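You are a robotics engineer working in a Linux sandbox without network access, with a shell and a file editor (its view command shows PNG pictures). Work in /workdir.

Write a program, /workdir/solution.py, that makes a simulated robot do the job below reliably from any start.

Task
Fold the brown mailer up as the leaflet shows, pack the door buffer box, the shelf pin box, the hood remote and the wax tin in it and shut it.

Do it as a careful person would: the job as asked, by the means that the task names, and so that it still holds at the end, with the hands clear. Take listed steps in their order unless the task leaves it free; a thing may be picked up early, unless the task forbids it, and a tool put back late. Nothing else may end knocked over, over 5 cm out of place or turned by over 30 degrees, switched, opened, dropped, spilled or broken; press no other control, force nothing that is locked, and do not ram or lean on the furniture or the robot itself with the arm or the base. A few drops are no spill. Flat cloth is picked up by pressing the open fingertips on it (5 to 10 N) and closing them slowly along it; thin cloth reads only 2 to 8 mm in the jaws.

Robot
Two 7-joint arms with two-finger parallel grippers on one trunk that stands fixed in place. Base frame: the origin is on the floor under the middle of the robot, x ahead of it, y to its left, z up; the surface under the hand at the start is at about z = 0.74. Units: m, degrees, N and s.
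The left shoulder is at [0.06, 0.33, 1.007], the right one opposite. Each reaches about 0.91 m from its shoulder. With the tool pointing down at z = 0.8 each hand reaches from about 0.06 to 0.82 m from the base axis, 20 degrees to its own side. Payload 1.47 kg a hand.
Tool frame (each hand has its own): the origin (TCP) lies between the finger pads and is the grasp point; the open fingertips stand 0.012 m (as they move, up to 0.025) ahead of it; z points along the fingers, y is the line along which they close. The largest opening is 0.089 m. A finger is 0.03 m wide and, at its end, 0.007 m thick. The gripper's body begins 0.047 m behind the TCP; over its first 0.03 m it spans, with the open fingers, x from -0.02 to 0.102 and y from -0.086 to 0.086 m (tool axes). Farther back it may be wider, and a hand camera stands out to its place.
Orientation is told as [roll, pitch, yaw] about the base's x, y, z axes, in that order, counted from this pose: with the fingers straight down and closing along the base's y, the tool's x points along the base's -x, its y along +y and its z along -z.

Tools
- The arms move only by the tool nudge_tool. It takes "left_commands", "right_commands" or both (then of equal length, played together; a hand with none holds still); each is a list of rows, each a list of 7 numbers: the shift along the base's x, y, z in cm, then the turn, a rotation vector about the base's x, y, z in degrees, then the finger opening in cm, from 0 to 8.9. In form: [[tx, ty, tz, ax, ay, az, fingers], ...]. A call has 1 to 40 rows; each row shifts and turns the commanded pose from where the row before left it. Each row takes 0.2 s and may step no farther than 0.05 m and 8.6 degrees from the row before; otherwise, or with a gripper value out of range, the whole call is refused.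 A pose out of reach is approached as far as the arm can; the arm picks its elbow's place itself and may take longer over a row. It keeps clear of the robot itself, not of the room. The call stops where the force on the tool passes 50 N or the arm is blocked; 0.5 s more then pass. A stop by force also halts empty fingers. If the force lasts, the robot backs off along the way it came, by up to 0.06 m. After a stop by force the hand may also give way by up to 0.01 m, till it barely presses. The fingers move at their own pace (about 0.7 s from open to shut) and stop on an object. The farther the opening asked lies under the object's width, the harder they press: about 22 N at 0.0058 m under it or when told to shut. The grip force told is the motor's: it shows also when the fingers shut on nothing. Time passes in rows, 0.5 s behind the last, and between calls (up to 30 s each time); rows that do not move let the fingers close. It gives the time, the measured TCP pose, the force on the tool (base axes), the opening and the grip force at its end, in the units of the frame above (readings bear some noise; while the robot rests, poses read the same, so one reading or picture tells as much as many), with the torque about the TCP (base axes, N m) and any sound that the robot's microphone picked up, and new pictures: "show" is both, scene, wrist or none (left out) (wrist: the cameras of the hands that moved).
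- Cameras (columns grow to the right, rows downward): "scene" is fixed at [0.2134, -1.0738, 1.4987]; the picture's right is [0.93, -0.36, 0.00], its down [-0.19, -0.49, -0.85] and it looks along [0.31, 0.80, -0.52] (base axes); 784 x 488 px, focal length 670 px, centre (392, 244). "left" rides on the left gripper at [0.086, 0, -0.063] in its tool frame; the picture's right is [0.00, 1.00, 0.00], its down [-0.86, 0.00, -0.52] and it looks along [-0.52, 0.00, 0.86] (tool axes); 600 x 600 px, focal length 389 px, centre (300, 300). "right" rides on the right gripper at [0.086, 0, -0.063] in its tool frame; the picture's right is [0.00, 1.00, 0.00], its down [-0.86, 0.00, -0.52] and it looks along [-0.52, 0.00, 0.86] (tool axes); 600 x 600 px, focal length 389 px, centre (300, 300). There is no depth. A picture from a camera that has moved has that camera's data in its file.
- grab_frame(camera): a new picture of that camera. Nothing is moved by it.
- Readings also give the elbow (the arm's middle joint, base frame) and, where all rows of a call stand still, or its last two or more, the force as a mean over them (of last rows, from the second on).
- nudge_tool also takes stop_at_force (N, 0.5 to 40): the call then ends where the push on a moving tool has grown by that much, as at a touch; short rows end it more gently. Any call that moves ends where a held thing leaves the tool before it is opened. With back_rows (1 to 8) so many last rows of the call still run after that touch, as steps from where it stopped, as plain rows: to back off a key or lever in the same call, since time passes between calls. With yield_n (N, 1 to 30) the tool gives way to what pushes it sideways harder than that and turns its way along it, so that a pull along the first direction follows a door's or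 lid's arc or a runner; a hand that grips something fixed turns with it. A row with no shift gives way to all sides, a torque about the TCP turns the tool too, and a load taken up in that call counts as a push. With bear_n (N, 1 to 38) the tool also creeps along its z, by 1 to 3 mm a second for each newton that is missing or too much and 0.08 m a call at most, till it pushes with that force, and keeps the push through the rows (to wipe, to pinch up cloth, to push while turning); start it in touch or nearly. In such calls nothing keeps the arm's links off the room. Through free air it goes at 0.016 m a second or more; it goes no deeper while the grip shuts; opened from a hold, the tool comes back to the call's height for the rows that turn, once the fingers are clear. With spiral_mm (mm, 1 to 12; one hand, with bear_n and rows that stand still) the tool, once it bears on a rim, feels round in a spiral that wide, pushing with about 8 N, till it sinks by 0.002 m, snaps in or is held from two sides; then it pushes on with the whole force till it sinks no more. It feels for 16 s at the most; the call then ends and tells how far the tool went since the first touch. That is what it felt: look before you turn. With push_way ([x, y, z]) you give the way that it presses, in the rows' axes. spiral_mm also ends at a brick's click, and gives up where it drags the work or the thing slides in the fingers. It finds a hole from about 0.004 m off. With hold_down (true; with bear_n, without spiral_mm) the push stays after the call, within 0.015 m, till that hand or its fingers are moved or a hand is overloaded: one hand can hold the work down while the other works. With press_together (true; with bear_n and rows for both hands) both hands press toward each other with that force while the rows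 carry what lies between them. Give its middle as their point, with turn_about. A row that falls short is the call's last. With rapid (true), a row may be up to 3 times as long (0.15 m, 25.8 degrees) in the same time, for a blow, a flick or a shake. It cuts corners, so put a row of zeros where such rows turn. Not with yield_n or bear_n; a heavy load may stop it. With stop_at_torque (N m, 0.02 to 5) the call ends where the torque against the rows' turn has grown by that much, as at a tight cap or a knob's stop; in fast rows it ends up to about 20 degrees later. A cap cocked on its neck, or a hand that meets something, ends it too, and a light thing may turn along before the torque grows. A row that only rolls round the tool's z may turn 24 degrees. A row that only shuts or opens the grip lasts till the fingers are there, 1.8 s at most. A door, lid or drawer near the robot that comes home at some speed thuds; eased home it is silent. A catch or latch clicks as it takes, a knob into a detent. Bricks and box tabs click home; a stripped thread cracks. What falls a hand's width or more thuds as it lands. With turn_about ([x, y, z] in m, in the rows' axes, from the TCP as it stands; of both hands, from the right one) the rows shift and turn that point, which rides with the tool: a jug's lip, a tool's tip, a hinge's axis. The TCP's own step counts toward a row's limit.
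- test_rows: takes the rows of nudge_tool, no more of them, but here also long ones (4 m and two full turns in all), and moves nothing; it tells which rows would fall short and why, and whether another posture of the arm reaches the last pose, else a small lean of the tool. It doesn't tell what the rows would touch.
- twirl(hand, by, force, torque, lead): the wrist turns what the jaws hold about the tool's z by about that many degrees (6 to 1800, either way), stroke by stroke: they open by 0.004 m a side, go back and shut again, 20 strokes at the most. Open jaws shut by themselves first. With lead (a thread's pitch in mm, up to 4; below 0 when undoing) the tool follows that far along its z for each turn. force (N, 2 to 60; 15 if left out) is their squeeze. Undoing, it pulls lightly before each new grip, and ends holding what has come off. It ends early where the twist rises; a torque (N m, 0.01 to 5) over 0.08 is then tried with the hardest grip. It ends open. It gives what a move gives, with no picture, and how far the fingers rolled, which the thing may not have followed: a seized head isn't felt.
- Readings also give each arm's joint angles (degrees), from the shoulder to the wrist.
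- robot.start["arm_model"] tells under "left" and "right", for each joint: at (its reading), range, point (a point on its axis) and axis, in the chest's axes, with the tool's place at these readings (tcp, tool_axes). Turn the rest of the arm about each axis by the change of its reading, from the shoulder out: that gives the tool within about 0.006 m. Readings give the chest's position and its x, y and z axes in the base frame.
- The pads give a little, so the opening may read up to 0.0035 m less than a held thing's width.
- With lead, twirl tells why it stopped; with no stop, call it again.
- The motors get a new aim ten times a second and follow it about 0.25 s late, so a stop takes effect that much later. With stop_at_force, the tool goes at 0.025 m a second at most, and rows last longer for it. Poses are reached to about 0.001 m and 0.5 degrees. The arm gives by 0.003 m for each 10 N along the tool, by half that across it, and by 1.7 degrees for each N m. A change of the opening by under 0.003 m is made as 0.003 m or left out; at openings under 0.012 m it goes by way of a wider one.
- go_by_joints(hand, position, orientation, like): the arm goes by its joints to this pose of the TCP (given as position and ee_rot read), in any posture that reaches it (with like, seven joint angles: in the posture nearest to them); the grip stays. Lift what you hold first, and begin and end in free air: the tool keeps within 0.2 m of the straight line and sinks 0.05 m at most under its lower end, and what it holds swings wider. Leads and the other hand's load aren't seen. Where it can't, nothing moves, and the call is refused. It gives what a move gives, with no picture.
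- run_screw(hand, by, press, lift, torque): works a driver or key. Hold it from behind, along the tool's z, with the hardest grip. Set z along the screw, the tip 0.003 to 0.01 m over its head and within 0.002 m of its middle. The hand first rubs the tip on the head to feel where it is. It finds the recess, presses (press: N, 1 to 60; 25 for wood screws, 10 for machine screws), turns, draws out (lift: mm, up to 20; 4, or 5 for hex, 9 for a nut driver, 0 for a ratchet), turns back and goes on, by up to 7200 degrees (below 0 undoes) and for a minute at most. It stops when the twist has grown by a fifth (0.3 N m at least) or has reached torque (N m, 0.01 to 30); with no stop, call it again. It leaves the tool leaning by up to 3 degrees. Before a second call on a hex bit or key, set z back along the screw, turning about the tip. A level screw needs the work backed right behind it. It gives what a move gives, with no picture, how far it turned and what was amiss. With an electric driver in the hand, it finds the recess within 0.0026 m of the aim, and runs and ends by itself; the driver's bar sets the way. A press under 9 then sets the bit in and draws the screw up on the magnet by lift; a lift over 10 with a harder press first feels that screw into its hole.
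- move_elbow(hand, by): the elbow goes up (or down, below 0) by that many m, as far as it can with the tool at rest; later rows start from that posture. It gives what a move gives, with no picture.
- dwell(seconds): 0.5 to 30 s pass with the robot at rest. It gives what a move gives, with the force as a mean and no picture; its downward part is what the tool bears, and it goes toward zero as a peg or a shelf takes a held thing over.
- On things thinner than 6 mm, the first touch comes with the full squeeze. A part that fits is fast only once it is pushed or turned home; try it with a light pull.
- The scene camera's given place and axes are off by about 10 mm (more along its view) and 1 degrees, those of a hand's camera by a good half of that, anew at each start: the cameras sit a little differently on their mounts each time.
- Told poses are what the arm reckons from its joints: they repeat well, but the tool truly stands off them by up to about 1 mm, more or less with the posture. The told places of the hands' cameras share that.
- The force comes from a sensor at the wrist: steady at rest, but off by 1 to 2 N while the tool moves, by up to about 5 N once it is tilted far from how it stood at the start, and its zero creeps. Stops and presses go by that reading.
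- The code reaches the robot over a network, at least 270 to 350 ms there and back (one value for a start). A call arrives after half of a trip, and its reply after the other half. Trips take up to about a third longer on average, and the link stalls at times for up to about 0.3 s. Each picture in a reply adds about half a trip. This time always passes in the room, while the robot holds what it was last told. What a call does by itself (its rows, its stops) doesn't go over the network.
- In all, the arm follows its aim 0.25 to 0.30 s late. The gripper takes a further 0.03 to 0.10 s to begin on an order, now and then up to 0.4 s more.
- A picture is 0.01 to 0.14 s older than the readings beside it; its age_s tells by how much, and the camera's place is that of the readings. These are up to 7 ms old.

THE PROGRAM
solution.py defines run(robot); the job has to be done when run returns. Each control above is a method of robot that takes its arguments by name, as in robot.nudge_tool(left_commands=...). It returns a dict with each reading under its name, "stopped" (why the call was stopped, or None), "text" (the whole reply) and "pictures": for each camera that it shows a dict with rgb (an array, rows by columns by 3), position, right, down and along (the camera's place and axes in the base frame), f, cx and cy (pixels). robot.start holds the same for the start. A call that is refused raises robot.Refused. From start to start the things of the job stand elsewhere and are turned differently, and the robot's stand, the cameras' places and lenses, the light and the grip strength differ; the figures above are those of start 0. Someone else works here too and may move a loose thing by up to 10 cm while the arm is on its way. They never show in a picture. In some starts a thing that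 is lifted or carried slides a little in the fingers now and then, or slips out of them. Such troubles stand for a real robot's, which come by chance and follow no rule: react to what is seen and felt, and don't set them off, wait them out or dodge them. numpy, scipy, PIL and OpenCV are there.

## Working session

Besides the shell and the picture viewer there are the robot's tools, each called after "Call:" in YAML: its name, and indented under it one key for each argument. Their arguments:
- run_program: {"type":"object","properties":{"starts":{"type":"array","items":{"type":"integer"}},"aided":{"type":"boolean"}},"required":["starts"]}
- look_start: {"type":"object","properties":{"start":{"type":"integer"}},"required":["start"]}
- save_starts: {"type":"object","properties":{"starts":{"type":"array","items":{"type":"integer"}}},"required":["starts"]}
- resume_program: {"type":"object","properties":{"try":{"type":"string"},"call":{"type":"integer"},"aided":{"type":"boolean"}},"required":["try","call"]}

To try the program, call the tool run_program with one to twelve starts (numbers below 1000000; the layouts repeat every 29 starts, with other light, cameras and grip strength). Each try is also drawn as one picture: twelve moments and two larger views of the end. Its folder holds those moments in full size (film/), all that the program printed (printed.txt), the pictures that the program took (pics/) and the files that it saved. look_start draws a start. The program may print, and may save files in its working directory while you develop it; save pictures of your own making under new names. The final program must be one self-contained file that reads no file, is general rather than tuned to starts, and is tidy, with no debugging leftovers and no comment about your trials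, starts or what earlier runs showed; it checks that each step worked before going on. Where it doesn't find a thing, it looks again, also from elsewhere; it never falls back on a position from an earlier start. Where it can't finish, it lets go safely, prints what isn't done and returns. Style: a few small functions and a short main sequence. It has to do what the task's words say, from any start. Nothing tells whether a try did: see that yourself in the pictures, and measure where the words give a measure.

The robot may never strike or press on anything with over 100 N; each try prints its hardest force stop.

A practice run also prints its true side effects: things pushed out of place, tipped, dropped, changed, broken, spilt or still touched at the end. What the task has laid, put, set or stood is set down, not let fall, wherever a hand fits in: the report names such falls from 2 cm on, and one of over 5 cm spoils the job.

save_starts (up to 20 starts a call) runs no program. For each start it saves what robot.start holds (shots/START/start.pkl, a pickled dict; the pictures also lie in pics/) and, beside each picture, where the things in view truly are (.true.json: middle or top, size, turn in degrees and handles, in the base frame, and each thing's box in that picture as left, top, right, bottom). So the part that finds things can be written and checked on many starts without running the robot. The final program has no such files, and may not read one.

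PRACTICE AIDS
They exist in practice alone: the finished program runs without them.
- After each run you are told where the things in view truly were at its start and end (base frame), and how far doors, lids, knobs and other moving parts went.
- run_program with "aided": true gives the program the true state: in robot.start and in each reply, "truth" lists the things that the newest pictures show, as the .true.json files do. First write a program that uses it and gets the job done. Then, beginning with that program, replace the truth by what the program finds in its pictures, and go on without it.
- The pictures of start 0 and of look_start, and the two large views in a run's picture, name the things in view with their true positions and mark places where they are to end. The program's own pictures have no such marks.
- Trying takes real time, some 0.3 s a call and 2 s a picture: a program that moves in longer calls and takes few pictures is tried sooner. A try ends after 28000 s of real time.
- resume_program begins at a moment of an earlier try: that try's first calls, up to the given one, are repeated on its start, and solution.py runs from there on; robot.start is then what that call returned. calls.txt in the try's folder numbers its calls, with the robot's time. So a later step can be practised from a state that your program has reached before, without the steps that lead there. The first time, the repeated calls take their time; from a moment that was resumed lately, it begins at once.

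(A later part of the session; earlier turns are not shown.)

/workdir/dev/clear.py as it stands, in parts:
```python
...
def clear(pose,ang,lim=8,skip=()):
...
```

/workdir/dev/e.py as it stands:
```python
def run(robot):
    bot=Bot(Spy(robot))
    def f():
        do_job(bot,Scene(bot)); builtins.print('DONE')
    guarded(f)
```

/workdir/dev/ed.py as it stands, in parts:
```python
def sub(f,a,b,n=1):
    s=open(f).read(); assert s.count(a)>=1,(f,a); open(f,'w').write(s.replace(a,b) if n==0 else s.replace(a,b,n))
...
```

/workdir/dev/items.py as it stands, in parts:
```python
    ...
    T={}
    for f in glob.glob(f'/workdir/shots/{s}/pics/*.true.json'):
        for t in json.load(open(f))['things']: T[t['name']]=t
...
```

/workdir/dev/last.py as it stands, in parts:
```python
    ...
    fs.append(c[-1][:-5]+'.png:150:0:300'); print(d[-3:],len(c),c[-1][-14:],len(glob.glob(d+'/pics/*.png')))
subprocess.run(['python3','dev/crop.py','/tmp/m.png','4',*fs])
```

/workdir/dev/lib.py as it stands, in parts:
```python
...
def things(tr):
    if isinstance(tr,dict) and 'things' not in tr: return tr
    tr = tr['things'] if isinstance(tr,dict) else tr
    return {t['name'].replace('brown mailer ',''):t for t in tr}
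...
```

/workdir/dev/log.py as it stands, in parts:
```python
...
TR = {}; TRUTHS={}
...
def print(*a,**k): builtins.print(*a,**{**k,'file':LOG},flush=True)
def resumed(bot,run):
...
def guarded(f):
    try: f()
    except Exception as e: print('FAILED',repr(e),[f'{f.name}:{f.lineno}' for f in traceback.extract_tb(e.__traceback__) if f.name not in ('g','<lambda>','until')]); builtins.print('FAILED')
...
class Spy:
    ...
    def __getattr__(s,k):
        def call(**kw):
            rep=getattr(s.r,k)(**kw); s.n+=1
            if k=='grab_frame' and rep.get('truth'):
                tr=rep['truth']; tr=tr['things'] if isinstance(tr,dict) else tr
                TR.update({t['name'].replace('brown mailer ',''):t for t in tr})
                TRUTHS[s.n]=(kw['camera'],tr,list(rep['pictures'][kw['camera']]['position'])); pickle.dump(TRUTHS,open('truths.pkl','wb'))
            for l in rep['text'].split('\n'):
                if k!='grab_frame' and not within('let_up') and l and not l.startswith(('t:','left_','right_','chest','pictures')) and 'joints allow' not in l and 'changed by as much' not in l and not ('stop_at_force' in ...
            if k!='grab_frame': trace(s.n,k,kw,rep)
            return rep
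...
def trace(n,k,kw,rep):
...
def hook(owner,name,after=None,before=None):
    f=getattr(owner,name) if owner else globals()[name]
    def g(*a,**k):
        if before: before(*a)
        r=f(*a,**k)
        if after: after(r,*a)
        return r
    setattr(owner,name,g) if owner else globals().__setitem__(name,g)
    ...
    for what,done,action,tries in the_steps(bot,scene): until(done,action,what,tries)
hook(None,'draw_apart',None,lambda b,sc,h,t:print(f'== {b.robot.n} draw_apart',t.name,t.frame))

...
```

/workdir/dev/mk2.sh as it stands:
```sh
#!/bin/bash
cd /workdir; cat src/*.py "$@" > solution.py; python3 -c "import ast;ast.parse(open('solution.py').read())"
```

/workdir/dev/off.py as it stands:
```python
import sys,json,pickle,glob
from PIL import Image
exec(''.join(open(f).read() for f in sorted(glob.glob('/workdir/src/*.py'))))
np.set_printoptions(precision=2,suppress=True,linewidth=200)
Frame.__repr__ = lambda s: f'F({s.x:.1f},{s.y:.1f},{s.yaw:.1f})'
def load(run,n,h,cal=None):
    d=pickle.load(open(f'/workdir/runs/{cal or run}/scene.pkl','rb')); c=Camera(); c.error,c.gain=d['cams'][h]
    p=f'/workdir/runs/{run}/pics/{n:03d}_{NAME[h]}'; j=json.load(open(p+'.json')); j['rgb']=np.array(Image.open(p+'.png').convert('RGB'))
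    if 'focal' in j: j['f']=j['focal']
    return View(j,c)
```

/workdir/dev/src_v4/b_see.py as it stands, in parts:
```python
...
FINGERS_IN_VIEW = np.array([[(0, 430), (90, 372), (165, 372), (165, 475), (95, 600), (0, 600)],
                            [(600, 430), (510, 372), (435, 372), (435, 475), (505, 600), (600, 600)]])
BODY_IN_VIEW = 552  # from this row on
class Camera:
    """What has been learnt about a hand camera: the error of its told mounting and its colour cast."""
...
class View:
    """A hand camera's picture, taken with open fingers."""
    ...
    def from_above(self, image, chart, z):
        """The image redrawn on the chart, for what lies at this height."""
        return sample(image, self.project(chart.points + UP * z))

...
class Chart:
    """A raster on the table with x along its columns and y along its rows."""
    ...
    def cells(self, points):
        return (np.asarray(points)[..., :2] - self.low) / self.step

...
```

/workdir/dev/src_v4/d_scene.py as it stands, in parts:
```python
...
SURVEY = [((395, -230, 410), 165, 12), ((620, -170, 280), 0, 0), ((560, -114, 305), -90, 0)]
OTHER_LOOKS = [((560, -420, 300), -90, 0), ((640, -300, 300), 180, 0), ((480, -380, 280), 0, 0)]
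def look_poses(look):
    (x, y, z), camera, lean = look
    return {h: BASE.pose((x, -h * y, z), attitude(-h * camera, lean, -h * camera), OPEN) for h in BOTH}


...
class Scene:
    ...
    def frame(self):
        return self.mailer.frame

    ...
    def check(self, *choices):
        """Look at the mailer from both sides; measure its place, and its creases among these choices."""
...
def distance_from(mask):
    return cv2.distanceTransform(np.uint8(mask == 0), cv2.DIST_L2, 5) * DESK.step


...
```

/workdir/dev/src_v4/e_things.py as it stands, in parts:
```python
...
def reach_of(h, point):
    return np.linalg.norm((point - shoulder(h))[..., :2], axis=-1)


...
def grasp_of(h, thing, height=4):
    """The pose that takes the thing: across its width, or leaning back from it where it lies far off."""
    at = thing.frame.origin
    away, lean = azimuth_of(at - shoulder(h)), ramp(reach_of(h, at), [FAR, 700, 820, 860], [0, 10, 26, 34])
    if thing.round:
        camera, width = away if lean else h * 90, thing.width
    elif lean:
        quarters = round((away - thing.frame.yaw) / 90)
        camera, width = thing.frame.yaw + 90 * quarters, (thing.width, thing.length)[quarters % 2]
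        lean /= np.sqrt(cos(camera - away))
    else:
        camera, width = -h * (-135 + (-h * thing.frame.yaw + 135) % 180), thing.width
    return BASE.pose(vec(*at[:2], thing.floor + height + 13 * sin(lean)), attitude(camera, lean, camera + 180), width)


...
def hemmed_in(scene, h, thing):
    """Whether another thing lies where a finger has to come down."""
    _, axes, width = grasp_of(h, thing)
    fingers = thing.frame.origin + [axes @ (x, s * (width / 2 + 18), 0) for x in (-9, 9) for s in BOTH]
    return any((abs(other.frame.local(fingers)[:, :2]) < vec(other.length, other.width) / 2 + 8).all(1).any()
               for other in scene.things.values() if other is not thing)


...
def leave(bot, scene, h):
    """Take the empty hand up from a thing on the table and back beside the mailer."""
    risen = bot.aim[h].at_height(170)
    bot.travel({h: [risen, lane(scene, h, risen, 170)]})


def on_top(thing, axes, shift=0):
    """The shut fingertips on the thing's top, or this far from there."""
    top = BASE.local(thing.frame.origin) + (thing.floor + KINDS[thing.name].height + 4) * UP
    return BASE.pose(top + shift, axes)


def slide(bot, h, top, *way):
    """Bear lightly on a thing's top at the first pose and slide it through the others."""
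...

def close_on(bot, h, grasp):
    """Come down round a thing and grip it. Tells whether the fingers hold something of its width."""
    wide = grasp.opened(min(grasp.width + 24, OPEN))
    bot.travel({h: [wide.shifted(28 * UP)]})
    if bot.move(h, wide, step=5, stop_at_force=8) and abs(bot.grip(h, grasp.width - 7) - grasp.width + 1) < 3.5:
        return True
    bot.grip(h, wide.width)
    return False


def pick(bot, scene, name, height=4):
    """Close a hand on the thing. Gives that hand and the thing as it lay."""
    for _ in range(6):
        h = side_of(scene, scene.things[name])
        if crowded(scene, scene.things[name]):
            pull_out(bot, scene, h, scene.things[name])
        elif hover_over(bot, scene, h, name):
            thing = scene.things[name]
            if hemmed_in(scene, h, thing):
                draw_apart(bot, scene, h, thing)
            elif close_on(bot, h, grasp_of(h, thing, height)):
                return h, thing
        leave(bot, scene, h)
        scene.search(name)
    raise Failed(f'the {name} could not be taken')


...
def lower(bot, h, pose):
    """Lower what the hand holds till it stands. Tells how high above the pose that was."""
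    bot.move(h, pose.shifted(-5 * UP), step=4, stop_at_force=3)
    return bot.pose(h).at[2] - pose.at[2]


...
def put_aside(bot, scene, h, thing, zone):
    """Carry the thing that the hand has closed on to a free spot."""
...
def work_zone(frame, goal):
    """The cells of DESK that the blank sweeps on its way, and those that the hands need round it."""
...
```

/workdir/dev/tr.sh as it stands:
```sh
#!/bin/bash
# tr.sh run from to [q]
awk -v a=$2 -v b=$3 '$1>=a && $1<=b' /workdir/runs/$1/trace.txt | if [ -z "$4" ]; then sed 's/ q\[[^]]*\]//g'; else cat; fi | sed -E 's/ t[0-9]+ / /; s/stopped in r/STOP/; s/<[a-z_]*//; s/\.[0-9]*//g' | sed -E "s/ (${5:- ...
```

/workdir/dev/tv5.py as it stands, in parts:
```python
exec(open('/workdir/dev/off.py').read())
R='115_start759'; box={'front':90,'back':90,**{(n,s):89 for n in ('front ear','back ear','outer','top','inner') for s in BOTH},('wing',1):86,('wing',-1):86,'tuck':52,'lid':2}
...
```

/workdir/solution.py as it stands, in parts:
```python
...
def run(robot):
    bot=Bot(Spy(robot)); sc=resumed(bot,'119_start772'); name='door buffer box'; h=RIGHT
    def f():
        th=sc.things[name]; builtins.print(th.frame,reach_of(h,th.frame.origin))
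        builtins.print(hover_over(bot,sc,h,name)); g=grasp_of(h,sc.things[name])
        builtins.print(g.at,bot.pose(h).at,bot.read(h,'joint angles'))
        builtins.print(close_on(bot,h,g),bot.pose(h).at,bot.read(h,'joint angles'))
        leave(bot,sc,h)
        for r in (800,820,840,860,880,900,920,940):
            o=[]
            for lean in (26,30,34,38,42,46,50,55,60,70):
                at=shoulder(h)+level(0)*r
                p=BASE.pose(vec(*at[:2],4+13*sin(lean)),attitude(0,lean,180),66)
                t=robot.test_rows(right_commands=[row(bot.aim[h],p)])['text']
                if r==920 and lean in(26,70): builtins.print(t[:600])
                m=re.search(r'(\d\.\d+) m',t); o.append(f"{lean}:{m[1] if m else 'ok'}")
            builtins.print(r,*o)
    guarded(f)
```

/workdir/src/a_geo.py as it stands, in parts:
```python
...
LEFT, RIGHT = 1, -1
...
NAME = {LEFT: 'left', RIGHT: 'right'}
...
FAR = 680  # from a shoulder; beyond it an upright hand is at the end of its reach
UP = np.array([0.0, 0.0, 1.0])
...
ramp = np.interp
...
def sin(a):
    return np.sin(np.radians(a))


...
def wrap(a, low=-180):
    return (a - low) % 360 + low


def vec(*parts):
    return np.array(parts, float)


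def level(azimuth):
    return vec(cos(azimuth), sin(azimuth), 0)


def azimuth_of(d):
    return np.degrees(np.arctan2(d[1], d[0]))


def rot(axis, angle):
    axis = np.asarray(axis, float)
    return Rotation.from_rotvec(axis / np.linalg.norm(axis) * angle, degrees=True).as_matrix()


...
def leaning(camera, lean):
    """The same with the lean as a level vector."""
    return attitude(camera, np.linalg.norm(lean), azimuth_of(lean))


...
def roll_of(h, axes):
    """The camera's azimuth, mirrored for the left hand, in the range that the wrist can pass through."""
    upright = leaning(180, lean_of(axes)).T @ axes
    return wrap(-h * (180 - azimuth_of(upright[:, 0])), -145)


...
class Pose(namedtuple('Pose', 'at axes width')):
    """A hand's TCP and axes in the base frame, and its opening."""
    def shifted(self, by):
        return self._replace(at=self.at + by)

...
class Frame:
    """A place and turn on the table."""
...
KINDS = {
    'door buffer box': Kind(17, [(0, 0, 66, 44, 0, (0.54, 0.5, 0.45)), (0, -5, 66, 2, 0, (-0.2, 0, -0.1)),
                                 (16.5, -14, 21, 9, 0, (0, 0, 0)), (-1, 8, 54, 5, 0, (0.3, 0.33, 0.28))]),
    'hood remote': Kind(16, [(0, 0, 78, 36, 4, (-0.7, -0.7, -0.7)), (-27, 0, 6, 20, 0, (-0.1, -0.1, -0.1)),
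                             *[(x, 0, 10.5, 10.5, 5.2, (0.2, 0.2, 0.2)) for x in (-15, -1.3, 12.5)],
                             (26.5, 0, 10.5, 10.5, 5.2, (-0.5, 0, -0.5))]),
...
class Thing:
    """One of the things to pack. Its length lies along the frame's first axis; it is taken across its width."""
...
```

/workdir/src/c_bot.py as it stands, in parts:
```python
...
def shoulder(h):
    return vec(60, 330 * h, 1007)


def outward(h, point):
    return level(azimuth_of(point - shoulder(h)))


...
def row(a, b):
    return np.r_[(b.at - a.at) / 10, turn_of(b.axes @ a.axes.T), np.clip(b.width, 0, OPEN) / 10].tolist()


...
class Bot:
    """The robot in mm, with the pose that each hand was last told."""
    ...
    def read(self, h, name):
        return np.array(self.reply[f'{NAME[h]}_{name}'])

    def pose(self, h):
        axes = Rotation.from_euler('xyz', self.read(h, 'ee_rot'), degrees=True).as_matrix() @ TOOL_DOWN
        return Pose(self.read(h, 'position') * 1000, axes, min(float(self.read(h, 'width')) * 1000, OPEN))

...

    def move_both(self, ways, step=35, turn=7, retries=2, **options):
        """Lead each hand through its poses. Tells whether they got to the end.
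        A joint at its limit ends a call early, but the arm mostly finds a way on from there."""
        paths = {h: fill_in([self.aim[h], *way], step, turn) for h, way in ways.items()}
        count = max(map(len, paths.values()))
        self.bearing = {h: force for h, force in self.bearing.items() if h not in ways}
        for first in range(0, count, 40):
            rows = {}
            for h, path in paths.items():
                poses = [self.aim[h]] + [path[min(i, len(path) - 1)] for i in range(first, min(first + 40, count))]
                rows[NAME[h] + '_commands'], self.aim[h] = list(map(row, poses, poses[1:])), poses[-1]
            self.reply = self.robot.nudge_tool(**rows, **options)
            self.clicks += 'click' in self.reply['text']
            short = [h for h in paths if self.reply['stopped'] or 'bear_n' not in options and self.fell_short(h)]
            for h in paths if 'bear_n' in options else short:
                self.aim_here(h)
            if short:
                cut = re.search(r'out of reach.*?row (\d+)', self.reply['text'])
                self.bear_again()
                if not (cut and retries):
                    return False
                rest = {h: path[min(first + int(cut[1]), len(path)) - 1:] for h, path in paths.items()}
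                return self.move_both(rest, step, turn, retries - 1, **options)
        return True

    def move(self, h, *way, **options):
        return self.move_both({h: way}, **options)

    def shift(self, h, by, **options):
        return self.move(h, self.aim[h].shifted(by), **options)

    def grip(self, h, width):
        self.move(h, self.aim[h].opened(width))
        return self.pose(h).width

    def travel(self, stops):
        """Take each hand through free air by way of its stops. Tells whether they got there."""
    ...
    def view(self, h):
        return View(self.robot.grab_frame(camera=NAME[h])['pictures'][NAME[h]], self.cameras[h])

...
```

```bash
cd /workdir; python3 - <<'E'
exec(open('dev/ed.py').read())
import inspect; print(inspect.signature(sub)) if 0 else None
sub('src/e_things.py',"ramp(reach_of(h, at), [FAR, 700, 820, 860], [0, 10, 26, 34])","ramp(reach_of(h, at), [FAR, 700, 820, 880], [0, 10, 26, 46])")
sub('src/e_things.py','''def close_on(bot, h, grasp):''','''def out_of_reach(bot, h, thing):
    at = thing.frame.origin
    return reach_of(h, at) > 785 and not bot.reaches(h, grasp_of(h, thing).shifted(5 * outward(h, at)))


def draw_near(bot, h, thing):
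    """Slide a thing that lies too far off to be gripped toward the shoulder, the hand leaning straight back."""
    reach, away = reach_of(h, thing.frame.origin), outward(h, thing.frame.origin)
    lean = ramp(reach, [780, 840, 875], [28, 40, 55])
    top = on_top(thing, leaning(azimuth_of(away), -lean * away), 12 * sin(lean) * UP + min(5, 885 - reach) * away)
    slide(bot, h, top, top.shifted((765 - reach) * away))


def close_on(bot, h, grasp):''')
sub('src/e_things.py','''            if hemmed_in(scene, h, thing):
''','''            if out_of_reach(bot, h, thing):
                draw_near(bot, h, thing)
            elif hemmed_in(scene, h, thing):
''')
sub('src/c_bot.py','''    def move_both(self, ways''','''    def reaches(self, h, pose):
        return 'fall short' not in self.robot.test_rows(**{NAME[h] + '_commands': [row(self.aim[h], pose)]})['text']

    def move_both(self, ways''')
sub('dev/log.py',"            if k!='grab_frame': trace(s.n,k,kw,rep)","            if k not in('grab_frame','test_rows'): trace(s.n,k,kw,rep)")
sub('dev/log.py',"hook(None,'draw_apart',None","hook(None,'draw_near',None,lambda b,h,t:print(f'== {b.robot.n} draw_near',t.name,t.frame,round(reach_of(h,t.frame.origin))))\nhook(None,'draw_apart',None")
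E
cat > dev/x.py <<'E'
def run(robot):
    bot=Bot(Spy(robot)); sc=resumed(bot,'119_start772'); name='door buffer box'; h=RIGHT
    def say(t):
        bot.view(h); x=TR[name]; c=np.array(x['centre'])*1000; builtins.print(t,bot.robot.n,c,round(reach_of(h,c)),x['yaw'],x['tilt'])
    def f():
        # take it, turn it and put it down far off, again and again
        for r,az,turn in ((840,-2,45),(880,0,0),(895,1,0),(870,0,30)):
            hh,th=pick(bot,sc,name); builtins.print('picked',bot.robot.n,th.frame,round(reach_of(h,th.frame.origin)),bot.pose(h).width)
            put_aside(bot,sc,hh,th,work_zone(sc.frame,sc.goal)); say('aside')
            # stage: set at 760 with the turn, then push outward
            hh,th=pick(bot,sc,name); g=bot.aim[h]; at=shoulder(h)+level(az)*690; at[2]=g.at[2]
            want=az+turn; q=wrap(2*(want-th.frame.yaw))/2
            if abs(roll_of(h,g.axes)+q)>130: q-=180*np.sign(q)
            goal=Pose(at,rot(UP,q)@g.axes,g.width)
            bot.move(h,g.shifted(30*UP)); bot.travel({h:[goal.shifted(30*UP)]}); bot.move(h,goal.shifted(8*UP)); lower(bot,h,goal); bot.grip(h,75); bot.shift(h,70*UP); say('staged')
            c=np.array(TR[name]['centre'])*1000; th=Thing(name,Frame(c[0],c[1],TR[name]['yaw'])); away=outward(h,c)
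            top=on_top(th,leaning(az,-55*away),10*UP-5*away)
            bot.travel({h:[top.shifted(80*UP)]})
            slide(bot,h,top,top.shifted((r-reach_of(h,c))*away)); say('pushed')
            c=np.array(TR[name]['centre'])*1000; sc.things[name]=Thing(name,Frame(c[0],c[1],TR[name]['yaw'])); leave(bot,sc,h); sc.check()
        hh,th=pick(bot,sc,name); builtins.print('picked',bot.robot.n,th.frame,round(reach_of(h,th.frame.origin)),bot.pose(h).width)
        put_aside(bot,sc,hh,th,work_zone(sc.frame,sc.goal)); say('aside')
    guarded(f)
E
dev/mk2.sh dev/log.py dev/x.py
```

```text
(no output)
```

Call:
resume_program:
  try: "119_start772"
  call: 30
  aided: true

```text
start 772: the program ran to its end; ended at 883 s after 291 calls; force stops 0; side effects: none; picture: runs/121_start772/film.png
truly, at the start (base frame, m): brown mailer middle [0.571, -0.023, 0.741], turned -108.0 degrees; door buffer box middle [0.865, -0.226, 0.748], turned -99.0 degrees; brown mailer inside top [0.575, -0.024, 0.743], turned -108.0 degrees; shelf pin box middle [0.531, 0.276, 0.749], turned 168.0 degrees; hood remote middle [0.458, -0.359, 0.748], turned -60.0 degrees; wax tin middle [0.804, 0.167, 0.749], turned -153.0 degrees; brown mailer left front ear middle [0.525, 0.12, 0.741], turned to -0.0 degrees (shut 90.0, open 0.0); brown mailer front wall middle [0.485, 0.005, 0.741], turned to 0.0 degrees (shut 90.0, open 0.0); brown mailer left outer wall middle [0.612, 0.1, 0.741], turned to -0.0 degrees (shut 90.0, open 0.0); brown mailer left wall top middle [0.623, 0.133, 0.741], turned to 0.0 degrees (shut 90.0, open 0.0); brown mailer left inner wall middle [0.634, 0.166, 0.741], turned to 0.0 degrees (shut 90.0, open 0.0); brown mailer right inner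 wall middle [0.508, -0.212, 0.741], turned to 0.0 degrees (shut 90.0, open 0.0); brown mailer right front ear middle [0.448, -0.11, 0.741], turned to -0.0 degrees (shut 90.0, open 0.0); brown mailer right wall top middle [0.519, -0.18, 0.741], turned to 0.0 degrees (shut 90.0, open 0.0); brown mailer right outer wall middle [0.53, -0.146, 0.741], turned to -0.0 degrees (shut 90.0, open 0.0); brown mailer left back ear middle [0.694, 0.064, 0.741], turned to 0.0 degrees (shut 90.0, open 0.0)
truly, at the end (base frame, m): brown mailer middle [0.571, -0.023, 0.741], turned -108.0 degrees; door buffer box middle [0.709, -0.332, 0.748], turned 30.0 degrees; brown mailer inside top [0.575, -0.024, 0.743], turned -108.0 degrees; shelf pin box middle [0.531, 0.276, 0.749], turned 168.0 degrees; hood remote middle [0.458, -0.359, 0.748], turned -60.0 degrees; wax tin middle [0.804, 0.167, 0.749], turned -153.0 degrees; brown mailer right lid wing middle [0.707, -0.185, 0.741], turned to 0.0 degrees (shut 90.0, open 0.0); brown mailer right back ear middle [0.617, -0.166, 0.741], turned to 0.0 degrees (shut 90.0, open 0.0); brown mailer left inner wall middle [0.634, 0.166, 0.741], turned to 0.0 degrees (shut 90.0, open 0.0); brown mailer left wall top middle [0.623, 0.133, 0.741], turned to 0.0 degrees (shut 90.0, open 0.0); brown mailer left front ear middle [0.525, 0.12, 0.741], turned to -0.0 degrees (shut 90.0, open 0.0); brown mailer left outer wall middle [0.612, 0.1, 0.741], turned to -0.0 degrees (shut 90.0, open 0.0); brown mailer right inner wall middle [0.508, -0.212, 0.741], turned to 0.0 degrees (shut 90.0, open 0.0); brown mailer right wall top middle [0.519, -0.18, 0.741], turned to 0.0 degrees (shut 90.0, open 0.0); brown mailer tuck flap middle [0.822, -0.107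, 0.741], turned to -0.0 degrees (shut 90.0, open 0.0); brown mailer lid middle [0.741, -0.08, 0.741], turned to -0.0 degrees (shut 90.0, open 0.0)
truly, parts that move: brown mailer left front ear turns from 90 (shut) to 0 (open) degrees: -0 at the start, -0 to -0 on the way, -0 at the end; brown mailer front wall turns from 90 (shut) to 0 (open) degrees: 0 at the start, 0 to 0 on the way, 0 at the end; brown mailer left outer wall turns from 90 (shut) to 0 (open) degrees: -0 at the start, -0 to -0 on the way, -0 at the end; brown mailer left wall top turns from 90 (shut) to 0 (open) degrees: 0 at the start, 0 to 0 on the way, 0 at the end; brown mailer left inner wall turns from 90 (shut) to 0 (open) degrees: 0 at the start, 0 to 0 on the way, 0 at the end; brown mailer right inner wall turns from 90 (shut) to 0 (open) degrees: 0 at the start, 0 to 0 on the way, 0 at the end; brown mailer right front ear turns from 90 (shut) to 0 (open) degrees: -0 at the start, -0 to -0 on the way, -0 at the end; brown mailer right wall top turns from 90 (shut) to 0 (open) degrees: 0 at the start, 0 to 0 on the way, 0 at the end
picked 11 F(922.0,-304.0,262.0) 862 64.9
aside 21 [ 710. -303.  748.] 651 -98.0 0
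staged 35 [ 750. -354.  748.] 690 43.0 0
pushed 45 [ 892. -361.  748.] 833 42.0 0
picked 89 F(832.0,-358.0,42.0) 773 43.3
aside 99 [ 711. -359.  748.] 652 42.0 0
staged 113 [ 751. -330.  748.] 691 0.0 0
pushed 123 [ 934. -329.  748.] 874 1.0 0
picked 135 F(936.0,-328.0,0.0) 876 43.3
aside 145 [ 708. -328.  748.] 648 1.0 0
staged 159 [ 749. -318.  748.] 689 1.0 0
pushed 169 [ 949. -311.  748.] 889 1.0 0
picked 206 F(842.0,-311.0,2.0) 782 43.3
aside 216 [ 710. -309.  748.] 650 2.0 0
staged 230 [ 750. -330.  748.] 690 30.0 0
pushed 240 [ 924. -332.  748.] 864 29.0 0
picked 281 F(837.0,-330.0,30.0) 777 43.3
aside 291 [ 709. -332.  748.] 649 30.0 0
```

```bash
cd /workdir; cut -c1-200 runs/121_start772/log.txt | head -60; dev/tr.sh 121_start772 176 192 | cut -c1-150
```

```text
#3 F(571.0,-23.0,-18.4) 0.00 err[0. 0. 0.] 
  >8 every row is in reach
#11 aside door buffer box F(922.0,-304.0,262.0) [ 710. -304.]
#50 F(571.5,-22.8,-18.4) 0.98 err[0.5 0.2 0.1] 
  >51 right hand out of reach, approached as far as the arm can: row 18 (row 18: the arm is stretched; short by 0.014 m and 6.0 degrees)
  SHORT 51 right [-13.4   3.9   2.1] [ 1.   2.6 -4.8] [ 0.5 -0.5 -0.6] [-13.  74.  22.  22.   6.  63. -49.]
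  >52 right hand out of reach, approached as far as the arm can: row 1 (row 1: the arm is stretched; short by 0.014 m and 5.0 degrees)
  SHORT 52 right [-13.4   3.8   2.4] [ 1.1  2.6 -4.9] [ 0.2 -0.5 -0.2] [-13.  74.  22.  22.   6.  63. -49.]
  >53 right hand out of reach, approached as far as the arm can: row 1 (row 1: the arm is stretched; short by 0.014 m and 5.0 degrees)
  SHORT 53 right [-12.9   3.8   0.5] [ 0.8  2.3 -4.2] [ 0.4 -0.5 -0.5] [-13.  73.  23.  23.   5.  62. -50.]
  >55 right hand out of reach, approached as far as the arm can: row 2 (row 2: the arm is stretched; short by 0.012 m and 1.0 degrees)
  SHORT 55 right [-8.5  1.5 36.1] [ 0.6  0.8 -2.2] [ 0.2 -0.4 -0.3] [-14.  77.  24.  23.   5.  59. -54.]
  >56 right hand out of reach, approached as far as the arm can: row 1 (row 1: the arm is stretched; short by 0.007 m and 0.0 degrees)
  SHORT 56 right [-8.3  1.8 28.4] [ 0.1  0.8 -1.6] [ 0.1 -0.4 -0.5] [-13.  78.  24.  20.   5.  60. -54.]
  >57 right hand out of reach, approached as far as the arm can: row 1 (row 1: the arm is stretched; short by 0.005 m and 0.0 degrees)
  SHORT 57 right [-8.4  1.6 27.7] [ 0.1  0.6 -1.7] [ 0.4 -0.4 -0.2] [-13.  79.  24.  20.   5.  60. -54.]
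  >59 right hand would fall short: row 1 (row 1: the arm is stretched; short by 0.074 m and 2.0 degrees; no clear posture reaches the last pose from here)
== 59 draw_near door buffer box F(893.0,-359.0,42.0) 834
  thing off wax tin F(811.0,166.0,0.0) [ 7. -1. -0.] 2
  not seen door buffer box [0.833, -0.359, 0.748]
  not seen wax tin [0.804, 0.167, 0.749]
  not seen door buffer box [0.833, -0.359, 0.748]
  thing off wax tin F(808.0,167.0,0.0) [ 4.  0. -0.] 2
#82 F(571.2,-22.6,-18.4) 0.99 err[0.2 0.4 0.1] 
#89 aside door buffer box F(832.0,-358.0,42.0) [ 710. -358.]
#127 F(571.1,-22.8,-18.4) 0.98 err[0.1 0.2 0.1] 
  >132 every row is in reach
#135 aside door buffer box F(936.0,-328.0,0.0) [ 710. -328.]
#173 F(571.2,-22.8,-18.4) 0.99 err[0.2 0.2 0.1] 
  >178 right hand would fall short: row 1 (row 1: the arm is stretched; short by 0.036 m and 0.0 degrees; no clear posture reaches the last pose from here)
== 178 draw_near door buffer box F(950.0,-310.0,2.0) 890
  thing off wax tin F(811.0,166.0,0.0) [ 7. -1. -0.] 2
  not seen door buffer box [0.841, -0.311, 0.748]
  not seen wax tin [0.804, 0.167, 0.749]
  not seen door buffer box [0.841, -0.311, 0.748]
  thing off wax tin F(808.0,167.0,0.0) [ 4.  0. -0.] 2
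#199 F(571.4,-22.6,-18.4) 0.99 err[0.4 0.4 0.1] 
#206 aside door buffer box F(842.0,-311.0,2.0) [ 710. -310.]
#245 F(571.4,-22.6,-18.4) 0.98 err[0.4 0.4 0.1] 
  >250 right hand would fall short: row 1 (row 1: the arm is stretched; short by 0.035 m and 0.0 degrees; no clear posture reaches the last pose from here)
== 250 draw_near door buffer box F(924.0,-331.0,30.0) 864
  thing off wax tin F(811.0,166.0,0.0) [ 7. -1. -0.] 2
  not seen door buffer box [0.836, -0.331, 0.748]
  not seen wax tin [0.804, 0.167, 0.749]
  not seen door buffer box [0.836, -0.331, 0.748]
  thing off wax tin F(808.0,167.0,0.0) [ 4.  0. -0.] 2
#274 F(571.4,-22.8,-18.4) 0.99 err[0.4 0.2 0.1] 
#281 aside door buffer box F(837.0,-330.0,30.0) [ 710. -331.]
176 travel |R [442 -156 92] F[0 -0 -0] w89 T[-0 -0] 0
179 slide |R [398 -170 108] F[0 -1 -0] w0 T[-0 -0] 0
180 slide |R [444 -154 36] F[0 -0 -0] w0 T[-0 -0] 0
181 touch |R [444 -154 34] F[0 -0 -0] w0 T[-0 -0] 0
182 touch STOP |R [445 -154 29] F[0 -0 0] w0 T[-0 -0] 0
183 slide |R [328 -196 29] F[1 -0 3] w0 T[-0 -0] 0
184 let_up |R [328 -197 29] F[1 -0 2] w0 T[-0 -0] 0
185 let_up |R [327 -197 73] F[0 -1 0] w0 T[-0 -0] 0
186 slide |R [273 -216 112] F[0 -0 -0] w0 T[-0 -0] 0
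187 travel |R [273 -217 154] F[0 -0 -0] w0 T[-0 -0] 0
188 travel |L [-53 126 304] F[-0 0 -0] w89 |R [18 -89 306] F[-0 -0 -0] w89 T[-0 -0] -0
191 travel |L [-13 198 280] F[-0 0 0] w89 |R [92 -123 280] F[-0 -0 -0] w89 T[-0 -0] -0
```

```bash
cd /workdir; sed -n 1,100p src/b_see.py | grep -v '^$' | sed -n 1,75p; grep -n "def search_thing" -A42 src/b_see.py
```

```text
# ---------------------------------------------------------------- seeing
FINGERS_IN_VIEW = np.array([[(0, 430), (90, 372), (165, 372), (165, 475), (95, 600), (0, 600)],
                            [(600, 430), (510, 372), (435, 372), (435, 475), (505, 600), (600, 600)]])
BODY_IN_VIEW = 552  # from this row on
class Camera:
    """What has been learnt about a hand camera: the error of its told mounting and its colour cast."""
    def __init__(self):
        self.error = np.zeros(7)
        self.gain = None
class View:
    """A hand camera's picture, taken with open fingers."""
    def __init__(self, picture, camera):
        self.camera = camera
        self.place = np.array(picture['position']) * 1000
        self.axes = np.array([picture['right'], picture['down'], picture['along']], float)
        self.focal, self.centre = picture['f'], vec(picture['cx'], picture['cy']) - 0.5
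        self.clear = np.ones(picture['rgb'].shape[:2], np.uint8)
        cv2.fillPoly(self.clear, FINGERS_IN_VIEW, 0)
        self.clear[BODY_IN_VIEW:] = 0
        rgb = cv2.GaussianBlur(picture['rgb'].astype('f4'), (0, 0), 0.8)
        if camera.gain is None:
            camera.gain = self.grey_balance(rgb)
        rgb = rgb * camera.gain + 13
        self.brown = (rgb[..., 0] - rgb[..., 2]) / rgb.sum(2)
        self.card = np.float32(self.clear * np.where(self.brown > CARD_TINT, 1, -1))
        self.colours = np.log(rgb / np.median(rgb[self.clear > 0]))
        self.trust = np.minimum(cv2.distanceTransform(np.pad(self.clear, 1), cv2.DIST_L2, 3)[1:-1, 1:-1], 30) ** 2
    def grey_balance(self, rgb):
        """Channel gains that make the table grey."""
        grid = np.mgrid[480:800:8, -450:450:8].reshape(2, -1).T
        at = self.project(BASE.world(np.c_[grid, 0 * grid[:, 0]]))
        colours = sample(rgb, at[sample(self.clear, at) > 0]) + 1
        colours = colours[colours.sum(1) > 0.5 * np.median(colours.sum(1))]
        warmth = (colours[:, 0] - colours[:, 2]) / colours.sum(1)
        grey = np.median(colours[warmth < np.percentile(warmth, 10) + 0.06], 0)
        return (grey.mean() / grey).astype('f4')
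    def project(self, points, error=None):
        error = self.camera.error if error is None else error
        p = (points - self.place) @ self.axes.T - error[:3]
        p = p @ Rotation.from_rotvec(error[3:6], degrees=True).as_matrix()
        return self.centre + self.focal * (1 + error[6] / 100) * p[..., :2] / np.maximum(p[..., 2:], 10)
    def shape_of(self, thing):
        """The mask of the thing as it would look from here."""
        mask = np.zeros_like(self.clear)
        for slab, axes, origin in thing.parts():
            faces = np.rint(self.project(slab.corners @ axes.T + origin) * 16).astype('i4')
            sides = np.stack([faces[0], faces[1], np.roll(faces[1], 1, 0), np.roll(faces[0], 1, 0)], 1)
            for polygon in (*faces, *sides):
                cv2.fillPoly(mask, [polygon], 1, shift=4)
        return mask
    def from_above(self, image, chart, z):
        """The image redrawn on the chart, for what lies at this height."""
        return sample(image, self.project(chart.points + UP * z))
    def weight(self, chart, z):
        """How well each cell of the chart is seen."""
        return self.from_above(self.trust, chart, z) * (300 / np.linalg.norm(chart.points - self.place, axis=2)) ** 4
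def sample(image, at):
    """The image's values at these (column, row) places; 0 outside of it."""
    shape = at.shape[:-1]
    grid = at.reshape(-1, shape[-1] if len(shape) > 1 else 1, 2).astype('f4')
    return cv2.remap(image, grid, None, cv2.INTER_LINEAR).reshape(shape + image.shape[2:])
class Chart:
    """A raster on the table with x along its columns and y along its rows."""
    def __init__(self, low, high, step):
        self.low, self.step = vec(*low), step
        y, x = np.mgrid[low[1]:high[1]:step, low[0]:high[0]:step]
        self.points = BASE.world(np.dstack([x, y, 0 * x]))
    def cells(self, points):
        return (np.asarray(points)[..., :2] - self.low) / self.step
    def footprint(self, thing):
        mask = np.zeros(self.points.shape[:2], np.uint8)
        for slab, axes, origin in thing.parts():
            cv2.fillPoly(mask, [np.rint(self.cells(slab.corners[0] @ axes.T + origin)).astype('i4')], 1)
        return mask
def around(frame, radius, step):
308:def search_thing(name, views, chart, floor=0, least=0.55):
309-    """The thing, searched for coarsely on the chart and then finely, or None if it is not seen.
310-    In the chart's middle, where it is expected, a fainter match will do."""
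311-    height, no_turn, found = KINDS[name].height, name == 'wax tin', []
312-    for rough, _ in matches(name, views, chart, [0] if no_turn else np.arange(0, 360, 12), floor):
313-        yaws = [0] if no_turn else rough.yaw + np.add.outer((0, 180), np.arange(-12, 13, 2)).ravel()
314-        for view in sorted(views, key=lambda view: -view.weight(around(rough, 36, 12), floor + height).min())[:2]:
315-            sight = view.place - rough.origin
316-            found.append(next(matches(name, [view], around(rough, 64, 1), yaws, floor,
317-                                      sight * (1, 1, 0) * height / sight[2])))
318-        if max(score for _, score in found) > 0.62:
319-            break
320-    frame, score = max(found, key=lambda each: each[1])
321-    if np.linalg.norm(frame.origin - chart.points.mean((0, 1))) < 12:
322-        least = min(least, 0.45)
323-    return Thing(name, frame, floor) if score > least else None
```

```bash
cd /workdir; cat > dev/cover.py <<'E'
import sys; exec(open('/workdir/dev/off.py').read())
def synth(pose):
    ax=pose.axes; v=View.__new__(View); v.camera=Camera(); v.place=pose.at+ax@(86,0,-63)
    v.axes=np.array([ax@(0,1,0),ax@(-.857,0,-.515),ax@(-.515,0,.857)]); v.focal=389; v.centre=vec(299.5,299.5)
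    v.clear=np.ones((600,600),np.uint8); cv2.fillPoly(v.clear,FINGERS_IN_VIEW,0); v.clear[BODY_IN_VIEW:]=0; return v
looks=SURVEY+OTHER_LOOKS+(eval(sys.argv[1]) if len(sys.argv)>1 else [])
W=Chart((200,-760),(1040,760),3); tiles=[]; tot=0
P=[]
for d in glob.glob('/workdir/shots/*'):
    for p in glob.glob(d+'/pics/*.true.json'):
        j=json.load(open(p)); j=j['things'] if isinstance(j,dict) else j
        P+=[tuple(np.array(t['centre'][:2])*1000) for t in j if t['name'] in KINDS]
P=np.array(list(set(P))); near=np.min([np.linalg.norm(W.points[...,:2]-p,axis=2) for p in P],0)<100
print(P.min(0),P.max(0))
for i,look in enumerate(looks):
    m=0
    for h,p in look_poses(look).items():
        v=synth(p); s=v.from_above(v.clear,W,17); m=m+(distance_from(s==0)>42)
    tot=tot+(m>0); im=np.dstack([near*90,(m>0)*120,(tot>0)*120]).astype('u1')
    for p in P: cv2.circle(im,tuple(np.int32(W.cells(p))),1,(255,255,255),-1)
    cv2.putText(im,str(look),(3,12),0,.4,(255,255,0)); tiles.append(im)
    if i>1: print(look,'uncovered',(near&(tot==0)).sum()/near.sum(),'once',(near&(tot==1)).sum()/near.sum())
Image.fromarray(np.hstack(tiles[-5:])).save('/tmp/m.png')
E
python3 dev/cover.py
```

```text
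[ 437. -511.] [865. 440.]
((560, -114, 305), -90, 0) uncovered 0.001058121079283501 once 0.3333270349935757
((560, -420, 300), -90, 0) uncovered 0.0 once 0.22851636308669035
((640, -300, 300), 180, 0) uncovered 0.0 once 0.08372383039830701
((480, -380, 280), 0, 0) uncovered 0.0 once 0.06016174136497619
```

View /tmp/m.png

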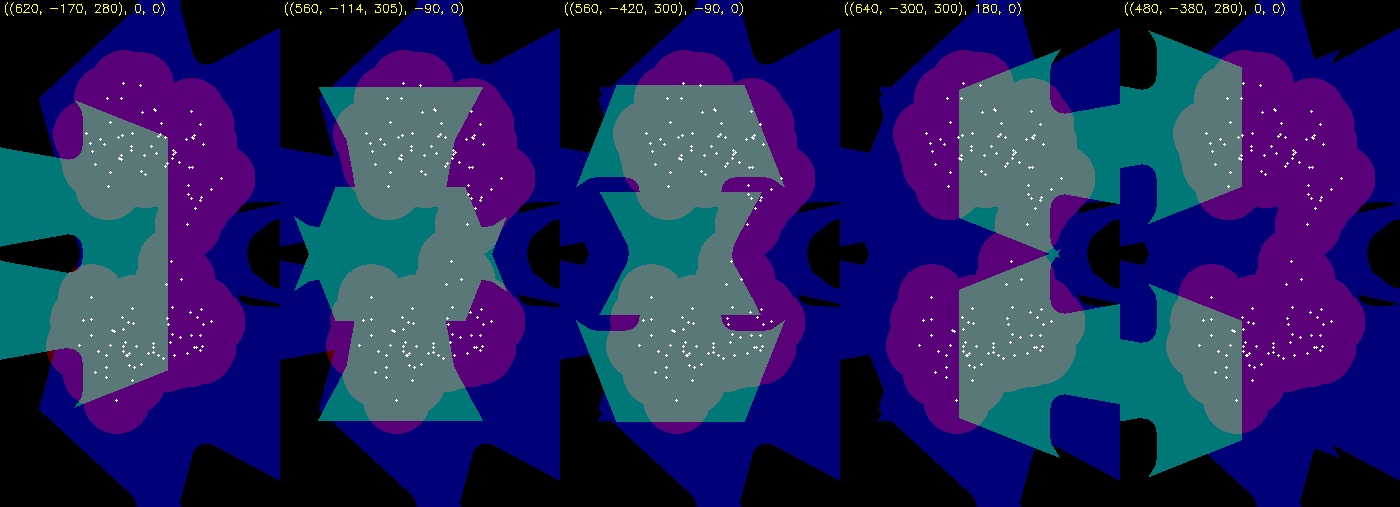

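```bash
cd /workdir; dev/mk2.sh dev/log.py dev/e.py
```

```text
(no output)
```

Call:
run_program:
  starts: [762,772,779,780,782,784,794,797,798,799,801,802]
  aided: true

```text
start 762: the program ran to its end; ended at 1245 s after 480 calls; force stops 0; side effects: none; picture: runs/122_start762/film.png
truly, at the start (base frame, m): brown mailer middle [0.51, 0.035, 0.741], turned -99.0 degrees; door buffer box middle [0.775, -0.165, 0.748], turned 95.0 degrees; brown mailer inside top [0.514, 0.034, 0.743], turned -99.0 degrees; shelf pin box middle [0.487, 0.358, 0.749], turned -75.0 degrees; hood remote middle [0.636, -0.237, 0.748], turned 44.0 degrees; wax tin middle [0.701, 0.195, 0.749], turned -161.0 degrees; brown mailer left front ear middle [0.441, 0.169, 0.741], turned to -0.0 degrees (shut 90.0, open 0.0); brown mailer left outer wall middle [0.53, 0.163, 0.741], turned to -0.0 degrees (shut 90.0, open 0.0); brown mailer left wall top middle [0.536, 0.198, 0.741], turned to 0.0 degrees (shut 90.0, open 0.0); brown mailer left inner wall middle [0.541, 0.232, 0.741], turned to 0.0 degrees (shut 90.0, open 0.0); brown mailer right inner wall middle [0.479, -0.162, 0.741], turned to 0.0 degrees (shut 90.0, open 0.0); brown mailer front wall middle [0.421, 0.049, 0.741], turned to 0.0 degrees (shut 90.0, open 0.0); brown mailer right wall top middle [0.485, -0.128, 0.741], turned to 0.0 degrees (shut 90.0, open 0.0); brown mailer right outer wall middle [0.49, -0.093, 0.741], turned to -0.0 degrees (shut 90.0, open 0.0); brown mailer left back ear middle [0.617, 0.141, 0.741], turned to 0.0 degrees (shut 90.0, open 0.0); brown mailer right front ear middle [0.403, -0.071, 0.741], turned to -0.0 degrees (shut 90.0, open 0.0)
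truly, at the end (base frame, m): brown mailer left wall top middle [0.485, 0.128, 0.804], turned to 91.6 degrees (shut 90.0, open 0.0); brown mailer right wall top middle [0.48, -0.062, 0.804], turned to 93.7 degrees (shut 90.0, open 0.0); brown mailer left outer wall middle [0.485, 0.132, 0.773], turned to 89.6 degrees (shut 90.0, open 0.0); brown mailer left lid wing middle [0.485, 0.121, 0.779], turned to 89.0 degrees (shut 90.0, open 0.0); brown mailer right outer wall middle [0.48, -0.065, 0.773], turned to 89.6 degrees (shut 90.0, open 0.0); brown mailer right lid wing middle [0.481, -0.054, 0.779], turned to 89.0 degrees (shut 90.0, open 0.0); brown mailer left inner wall middle [0.485, 0.125, 0.773], turned to 87.8 degrees (shut 90.0, open 0.0); brown mailer right inner wall middle [0.48, -0.058, 0.773], turned to 85.6 degrees (shut 90.0, open 0.0); brown mailer lid middle [0.483, 0.033, 0.802], turned to 91.3 degrees (shut 90.0, open 0.0); brown mailer back wall middle [0.541, 0.032, 0.773], turned to 91.0 degrees (shut 90.0, open 0.0); brown mailer front wall middle [0.423, 0.035, 0.773], turned to 89.3 degrees (shut 90.0, open 0.0); brown mailer tuck flap middle [0.426, 0.035, 0.772], turned to 88.3 degrees (shut 90.0, open 0.0)
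truly, parts that move: brown mailer left front ear turns from 90 (shut) to 0 (open) degrees: -0 at the start, -1.3 to 136 on the way, 89.5 at the end; brown mailer left outer wall turns from 90 (shut) to 0 (open) degrees: -0 at the start, -0.1 to 90.4 on the way, 89.6 at the end; brown mailer left wall top turns from 90 (shut) to 0 (open) degrees: 0 at the start, -0.9 to 98.2 on the way, 91.6 at the end; brown mailer left inner wall turns from 90 (shut) to 0 (open) degrees: 0 at the start, 0 to 108.4 on the way, 87.8 at the end; brown mailer right inner wall turns from 90 (shut) to 0 (open) degrees: 0 at the start, 0 to 109.4 on the way, 85.6 at the end; brown mailer front wall turns from 90 (shut) to 0 (open) degrees: 0 at the start, 0 to 135.1 on the way, 89.3 at the end; brown mailer right wall top turns from 90 (shut) to 0 (open) degrees: 0 at the start, -0.8 to 98.1 on the way, 93.7 at the end; brown mailer right outer wall turns from 90 (shut) to 0 (open) degrees: -0 at the start, -0.1 to 90.4 on the way, 89.6 at the end
DONE

start 772: the program ran to its end; ended at 1297 s after 501 calls; force stops 0; side effects: none; picture: runs/122_start772/film.png
truly, at the start (base frame, m): brown mailer middle [0.571, -0.023, 0.741], turned -108.0 degrees; door buffer box middle [0.865, -0.226, 0.748], turned -99.0 degrees; brown mailer inside top [0.575, -0.024, 0.743], turned -108.0 degrees; shelf pin box middle [0.531, 0.276, 0.749], turned 168.0 degrees; hood remote middle [0.458, -0.359, 0.748], turned -60.0 degrees; wax tin middle [0.804, 0.167, 0.749], turned -153.0 degrees; brown mailer left front ear middle [0.525, 0.12, 0.741], turned to -0.0 degrees (shut 90.0, open 0.0); brown mailer front wall middle [0.485, 0.005, 0.741], turned to 0.0 degrees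 (shut 90.0, open 0.0); brown mailer left outer wall middle [0.612, 0.1, 0.741], turned to -0.0 degrees (shut 90.0, open 0.0); brown mailer left wall top middle [0.623, 0.133, 0.741], turned to 0.0 degrees (shut 90.0, open 0.0); brown mailer left inner wall middle [0.634, 0.166, 0.741], turned to 0.0 degrees (shut 90.0, open 0.0); brown mailer right inner wall middle [0.508, -0.212, 0.741], turned to 0.0 degrees (shut 90.0, open 0.0); brown mailer right front ear middle [0.448, -0.11, 0.741], turned to -0.0 degrees (shut 90.0, open 0.0); brown mailer right wall top middle [0.519, -0.18, 0.741], turned to 0.0 degrees (shut 90.0, open 0.0); brown mailer right outer wall middle [0.53, -0.146, 0.741], turned to -0.0 degrees (shut 90.0, open 0.0); brown mailer left back ear middle [0.694, 0.064, 0.741], turned to 0.0 degrees (shut 90.0, open 0.0)
truly, at the end (base frame, m): brown mailer left wall top middle [0.493, 0.071, 0.804], turned to 91.7 degrees (shut 90.0, open 0.0); brown mailer right wall top middle [0.486, -0.12, 0.804], turned to 93.0 degrees (shut 90.0, open 0.0); brown mailer left outer wall middle [0.493, 0.074, 0.773], turned to 89.6 degrees (shut 90.0, open 0.0); brown mailer left lid wing middle [0.494, 0.063, 0.779], turned to 89.3 degrees (shut 90.0, open 0.0); brown mailer right outer wall middle [0.486, -0.123, 0.773], turned to 89.6 degrees (shut 90.0, open 0.0); brown mailer right lid wing middle [0.487, -0.112, 0.779], turned to 89.0 degrees (shut 90.0, open 0.0); brown mailer left inner wall middle [0.493, 0.067, 0.773], turned to 87.7 degrees (shut 90.0, open 0.0); brown mailer right inner wall middle [0.486, -0.116, 0.773], turned to 86.3 degrees (shut 90.0, open 0.0); brown mailer lid middle [0.49, -0.025, 0.802], turned to 91.2 degrees (shut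 90.0, open 0.0); brown mailer back wall middle [0.548, -0.027, 0.773], turned to 91.1 degrees (shut 90.0, open 0.0); brown mailer front wall middle [0.43, -0.022, 0.773], turned to 89.3 degrees (shut 90.0, open 0.0); brown mailer tuck flap middle [0.433, -0.022, 0.772], turned to 88.4 degrees (shut 90.0, open 0.0)
truly, parts that move: brown mailer left front ear turns from 90 (shut) to 0 (open) degrees: -0 at the start, -1.7 to 137.3 on the way, 89.5 at the end; brown mailer front wall turns from 90 (shut) to 0 (open) degrees: 0 at the start, 0 to 135.5 on the way, 89.3 at the end; brown mailer left outer wall turns from 90 (shut) to 0 (open) degrees: -0 at the start, -0.2 to 90.4 on the way, 89.6 at the end; brown mailer left wall top turns from 90 (shut) to 0 (open) degrees: 0 at the start, -0.8 to 98.3 on the way, 91.7 at the end; brown mailer left inner wall turns from 90 (shut) to 0 (open) degrees: 0 at the start, 0 to 107.7 on the way, 87.7 at the end; brown mailer right inner wall turns from 90 (shut) to 0 (open) degrees: 0 at the start, 0 to 108.1 on the way, 86.3 at the end; brown mailer right front ear turns from 90 (shut) to 0 (open) degrees: -0 at the start, -1.7 to 137.3 on the way, 89.5 at the end; brown mailer right wall top turns from 90 (shut) to 0 (open) degrees: 0 at the start, -0.8 to 98.7 on the way, 93 at the end
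DONE

start 779: the program ran to its end; ended at 1545 s after 575 calls; force stops 0; side effects: none; picture: runs/122_start779/film.png
truly, at the start (base frame, m): brown mailer middle [0.648, 0.06, 0.741], turned 92.0 degrees; door buffer box middle [0.532, -0.242, 0.748], turned -153.0 degrees; brown mailer inside top [0.644, 0.06, 0.743], turned 92.0 degrees; shelf pin box middle [0.495, 0.293, 0.749], turned 57.0 degrees; hood remote middle [0.737, -0.273, 0.748], turned -176.0 degrees; wax tin middle [0.809, 0.214, 0.749], turned 173.0 degrees; brown mailer left lid wing middle [0.471, -0.056, 0.741], turned to 0.0 degrees (shut 90.0, open 0.0); brown mailer right lid wing middle [0.465, 0.165, 0.741], turned to 0.0 degrees (shut 90.0, open 0.0); brown mailer left back ear middle [0.562, -0.064, 0.741], turned to 0.0 degrees (shut 90.0, open 0.0); brown mailer right back ear middle [0.555, 0.178, 0.741], turned to 0.0 degrees (shut 90.0, open 0.0); brown mailer lid middle [0.468, 0.054, 0.741], turned to -0.0 degrees (shut 90.0, open 0.0); brown mailer tuck flap middle [0.383, 0.052, 0.741], turned to -0.0 degrees (shut 90.0, open 0.0); brown mailer left inner wall middle [0.654, -0.139, 0.741], turned to 0.0 degrees (shut 90.0, open 0.0); brown mailer back wall middle [0.557, 0.057, 0.741], turned to -0.0 degrees (shut 90.0, open 0.0); brown mailer left wall top middle [0.653, -0.105, 0.741], turned to 0.0 degrees (shut 90.0, open 0.0); brown mailer left outer wall middle [0.652, -0.07, 0.741], turned to -0.0 degrees (shut 90.0, open 0.0)
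truly, at the end (base frame, m): brown mailer left wall top middle [0.49, 0.145, 0.804], turned to 92.8 degrees (shut 90.0, open 0.0); brown mailer right wall top middle [0.484, -0.046, 0.804], turned to 93.4 degrees (shut 90.0, open 0.0); brown mailer left outer wall middle [0.49, 0.148, 0.773], turned to 89.6 degrees (shut 90.0, open 0.0); brown mailer left lid wing middle [0.491, 0.137, 0.779], turned to 89.0 degrees (shut 90.0, open 0.0); brown mailer right outer wall middle [0.484, -0.049, 0.773], turned to 89.6 degrees (shut 90.0, open 0.0); brown mailer right lid wing middle [0.485, -0.038, 0.779], turned to 89.0 degrees (shut 90.0, open 0.0); brown mailer left inner wall middle [0.49, 0.141, 0.773], turned to 86.5 degrees (shut 90.0, open 0.0); brown mailer right inner wall middle [0.484, -0.042, 0.773], turned to 85.9 degrees (shut 90.0, open 0.0); brown mailer lid middle [0.488, 0.049, 0.802], turned to 91.5 degrees (shut 90.0, open 0.0); brown mailer back wall middle [0.546, 0.047, 0.773], turned to 90.8 degrees (shut 90.0, open 0.0); brown mailer front wall middle [0.428, 0.051, 0.773], turned to 89.5 degrees (shut 90.0, open 0.0); brown mailer tuck flap middle [0.431, 0.051, 0.772], turned to 88.1 degrees (shut 90.0, open 0.0)
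truly, parts that move: brown mailer left lid wing turns from 90 (shut) to 0 (open) degrees: 0 at the start, -0.1 to 164.2 on the way, 89 at the end; brown mailer right lid wing turns from 90 (shut) to 0 (open) degrees: 0 at the start, -0.9 to 164.1 on the way, 89 at the end; brown mailer left back ear turns from 90 (shut) to 0 (open) degrees: 0 at the start, -2.4 to 134 on the way, 89.5 at the end; brown mailer right back ear turns from 90 (shut) to 0 (open) degrees: 0 at the start, -1 to 133.2 on the way, 89.5 at the end; brown mailer lid turns from 90 (shut) to 0 (open) degrees: -0 at the start, -2.8 to 91.5 on the way, 91.5 at the end; brown mailer tuck flap turns from 90 (shut) to 0 (open) degrees: -0 at the start, -0 to 110.7 on the way, 88.1 at the end; brown mailer left inner wall turns from 90 (shut) to 0 (open) degrees: 0 at the start, 0 to 108.8 on the way, 86.5 at the end; brown mailer back wall turns from 90 (shut) to 0 (open) degrees: -0 at the start, -0 to 90.8 on the way, 90.8 at the end
DONE

start 780: the program ran to its end; ended at 1242 s after 474 calls; force stops 0; side effects: none; picture: runs/122_start780/film.png
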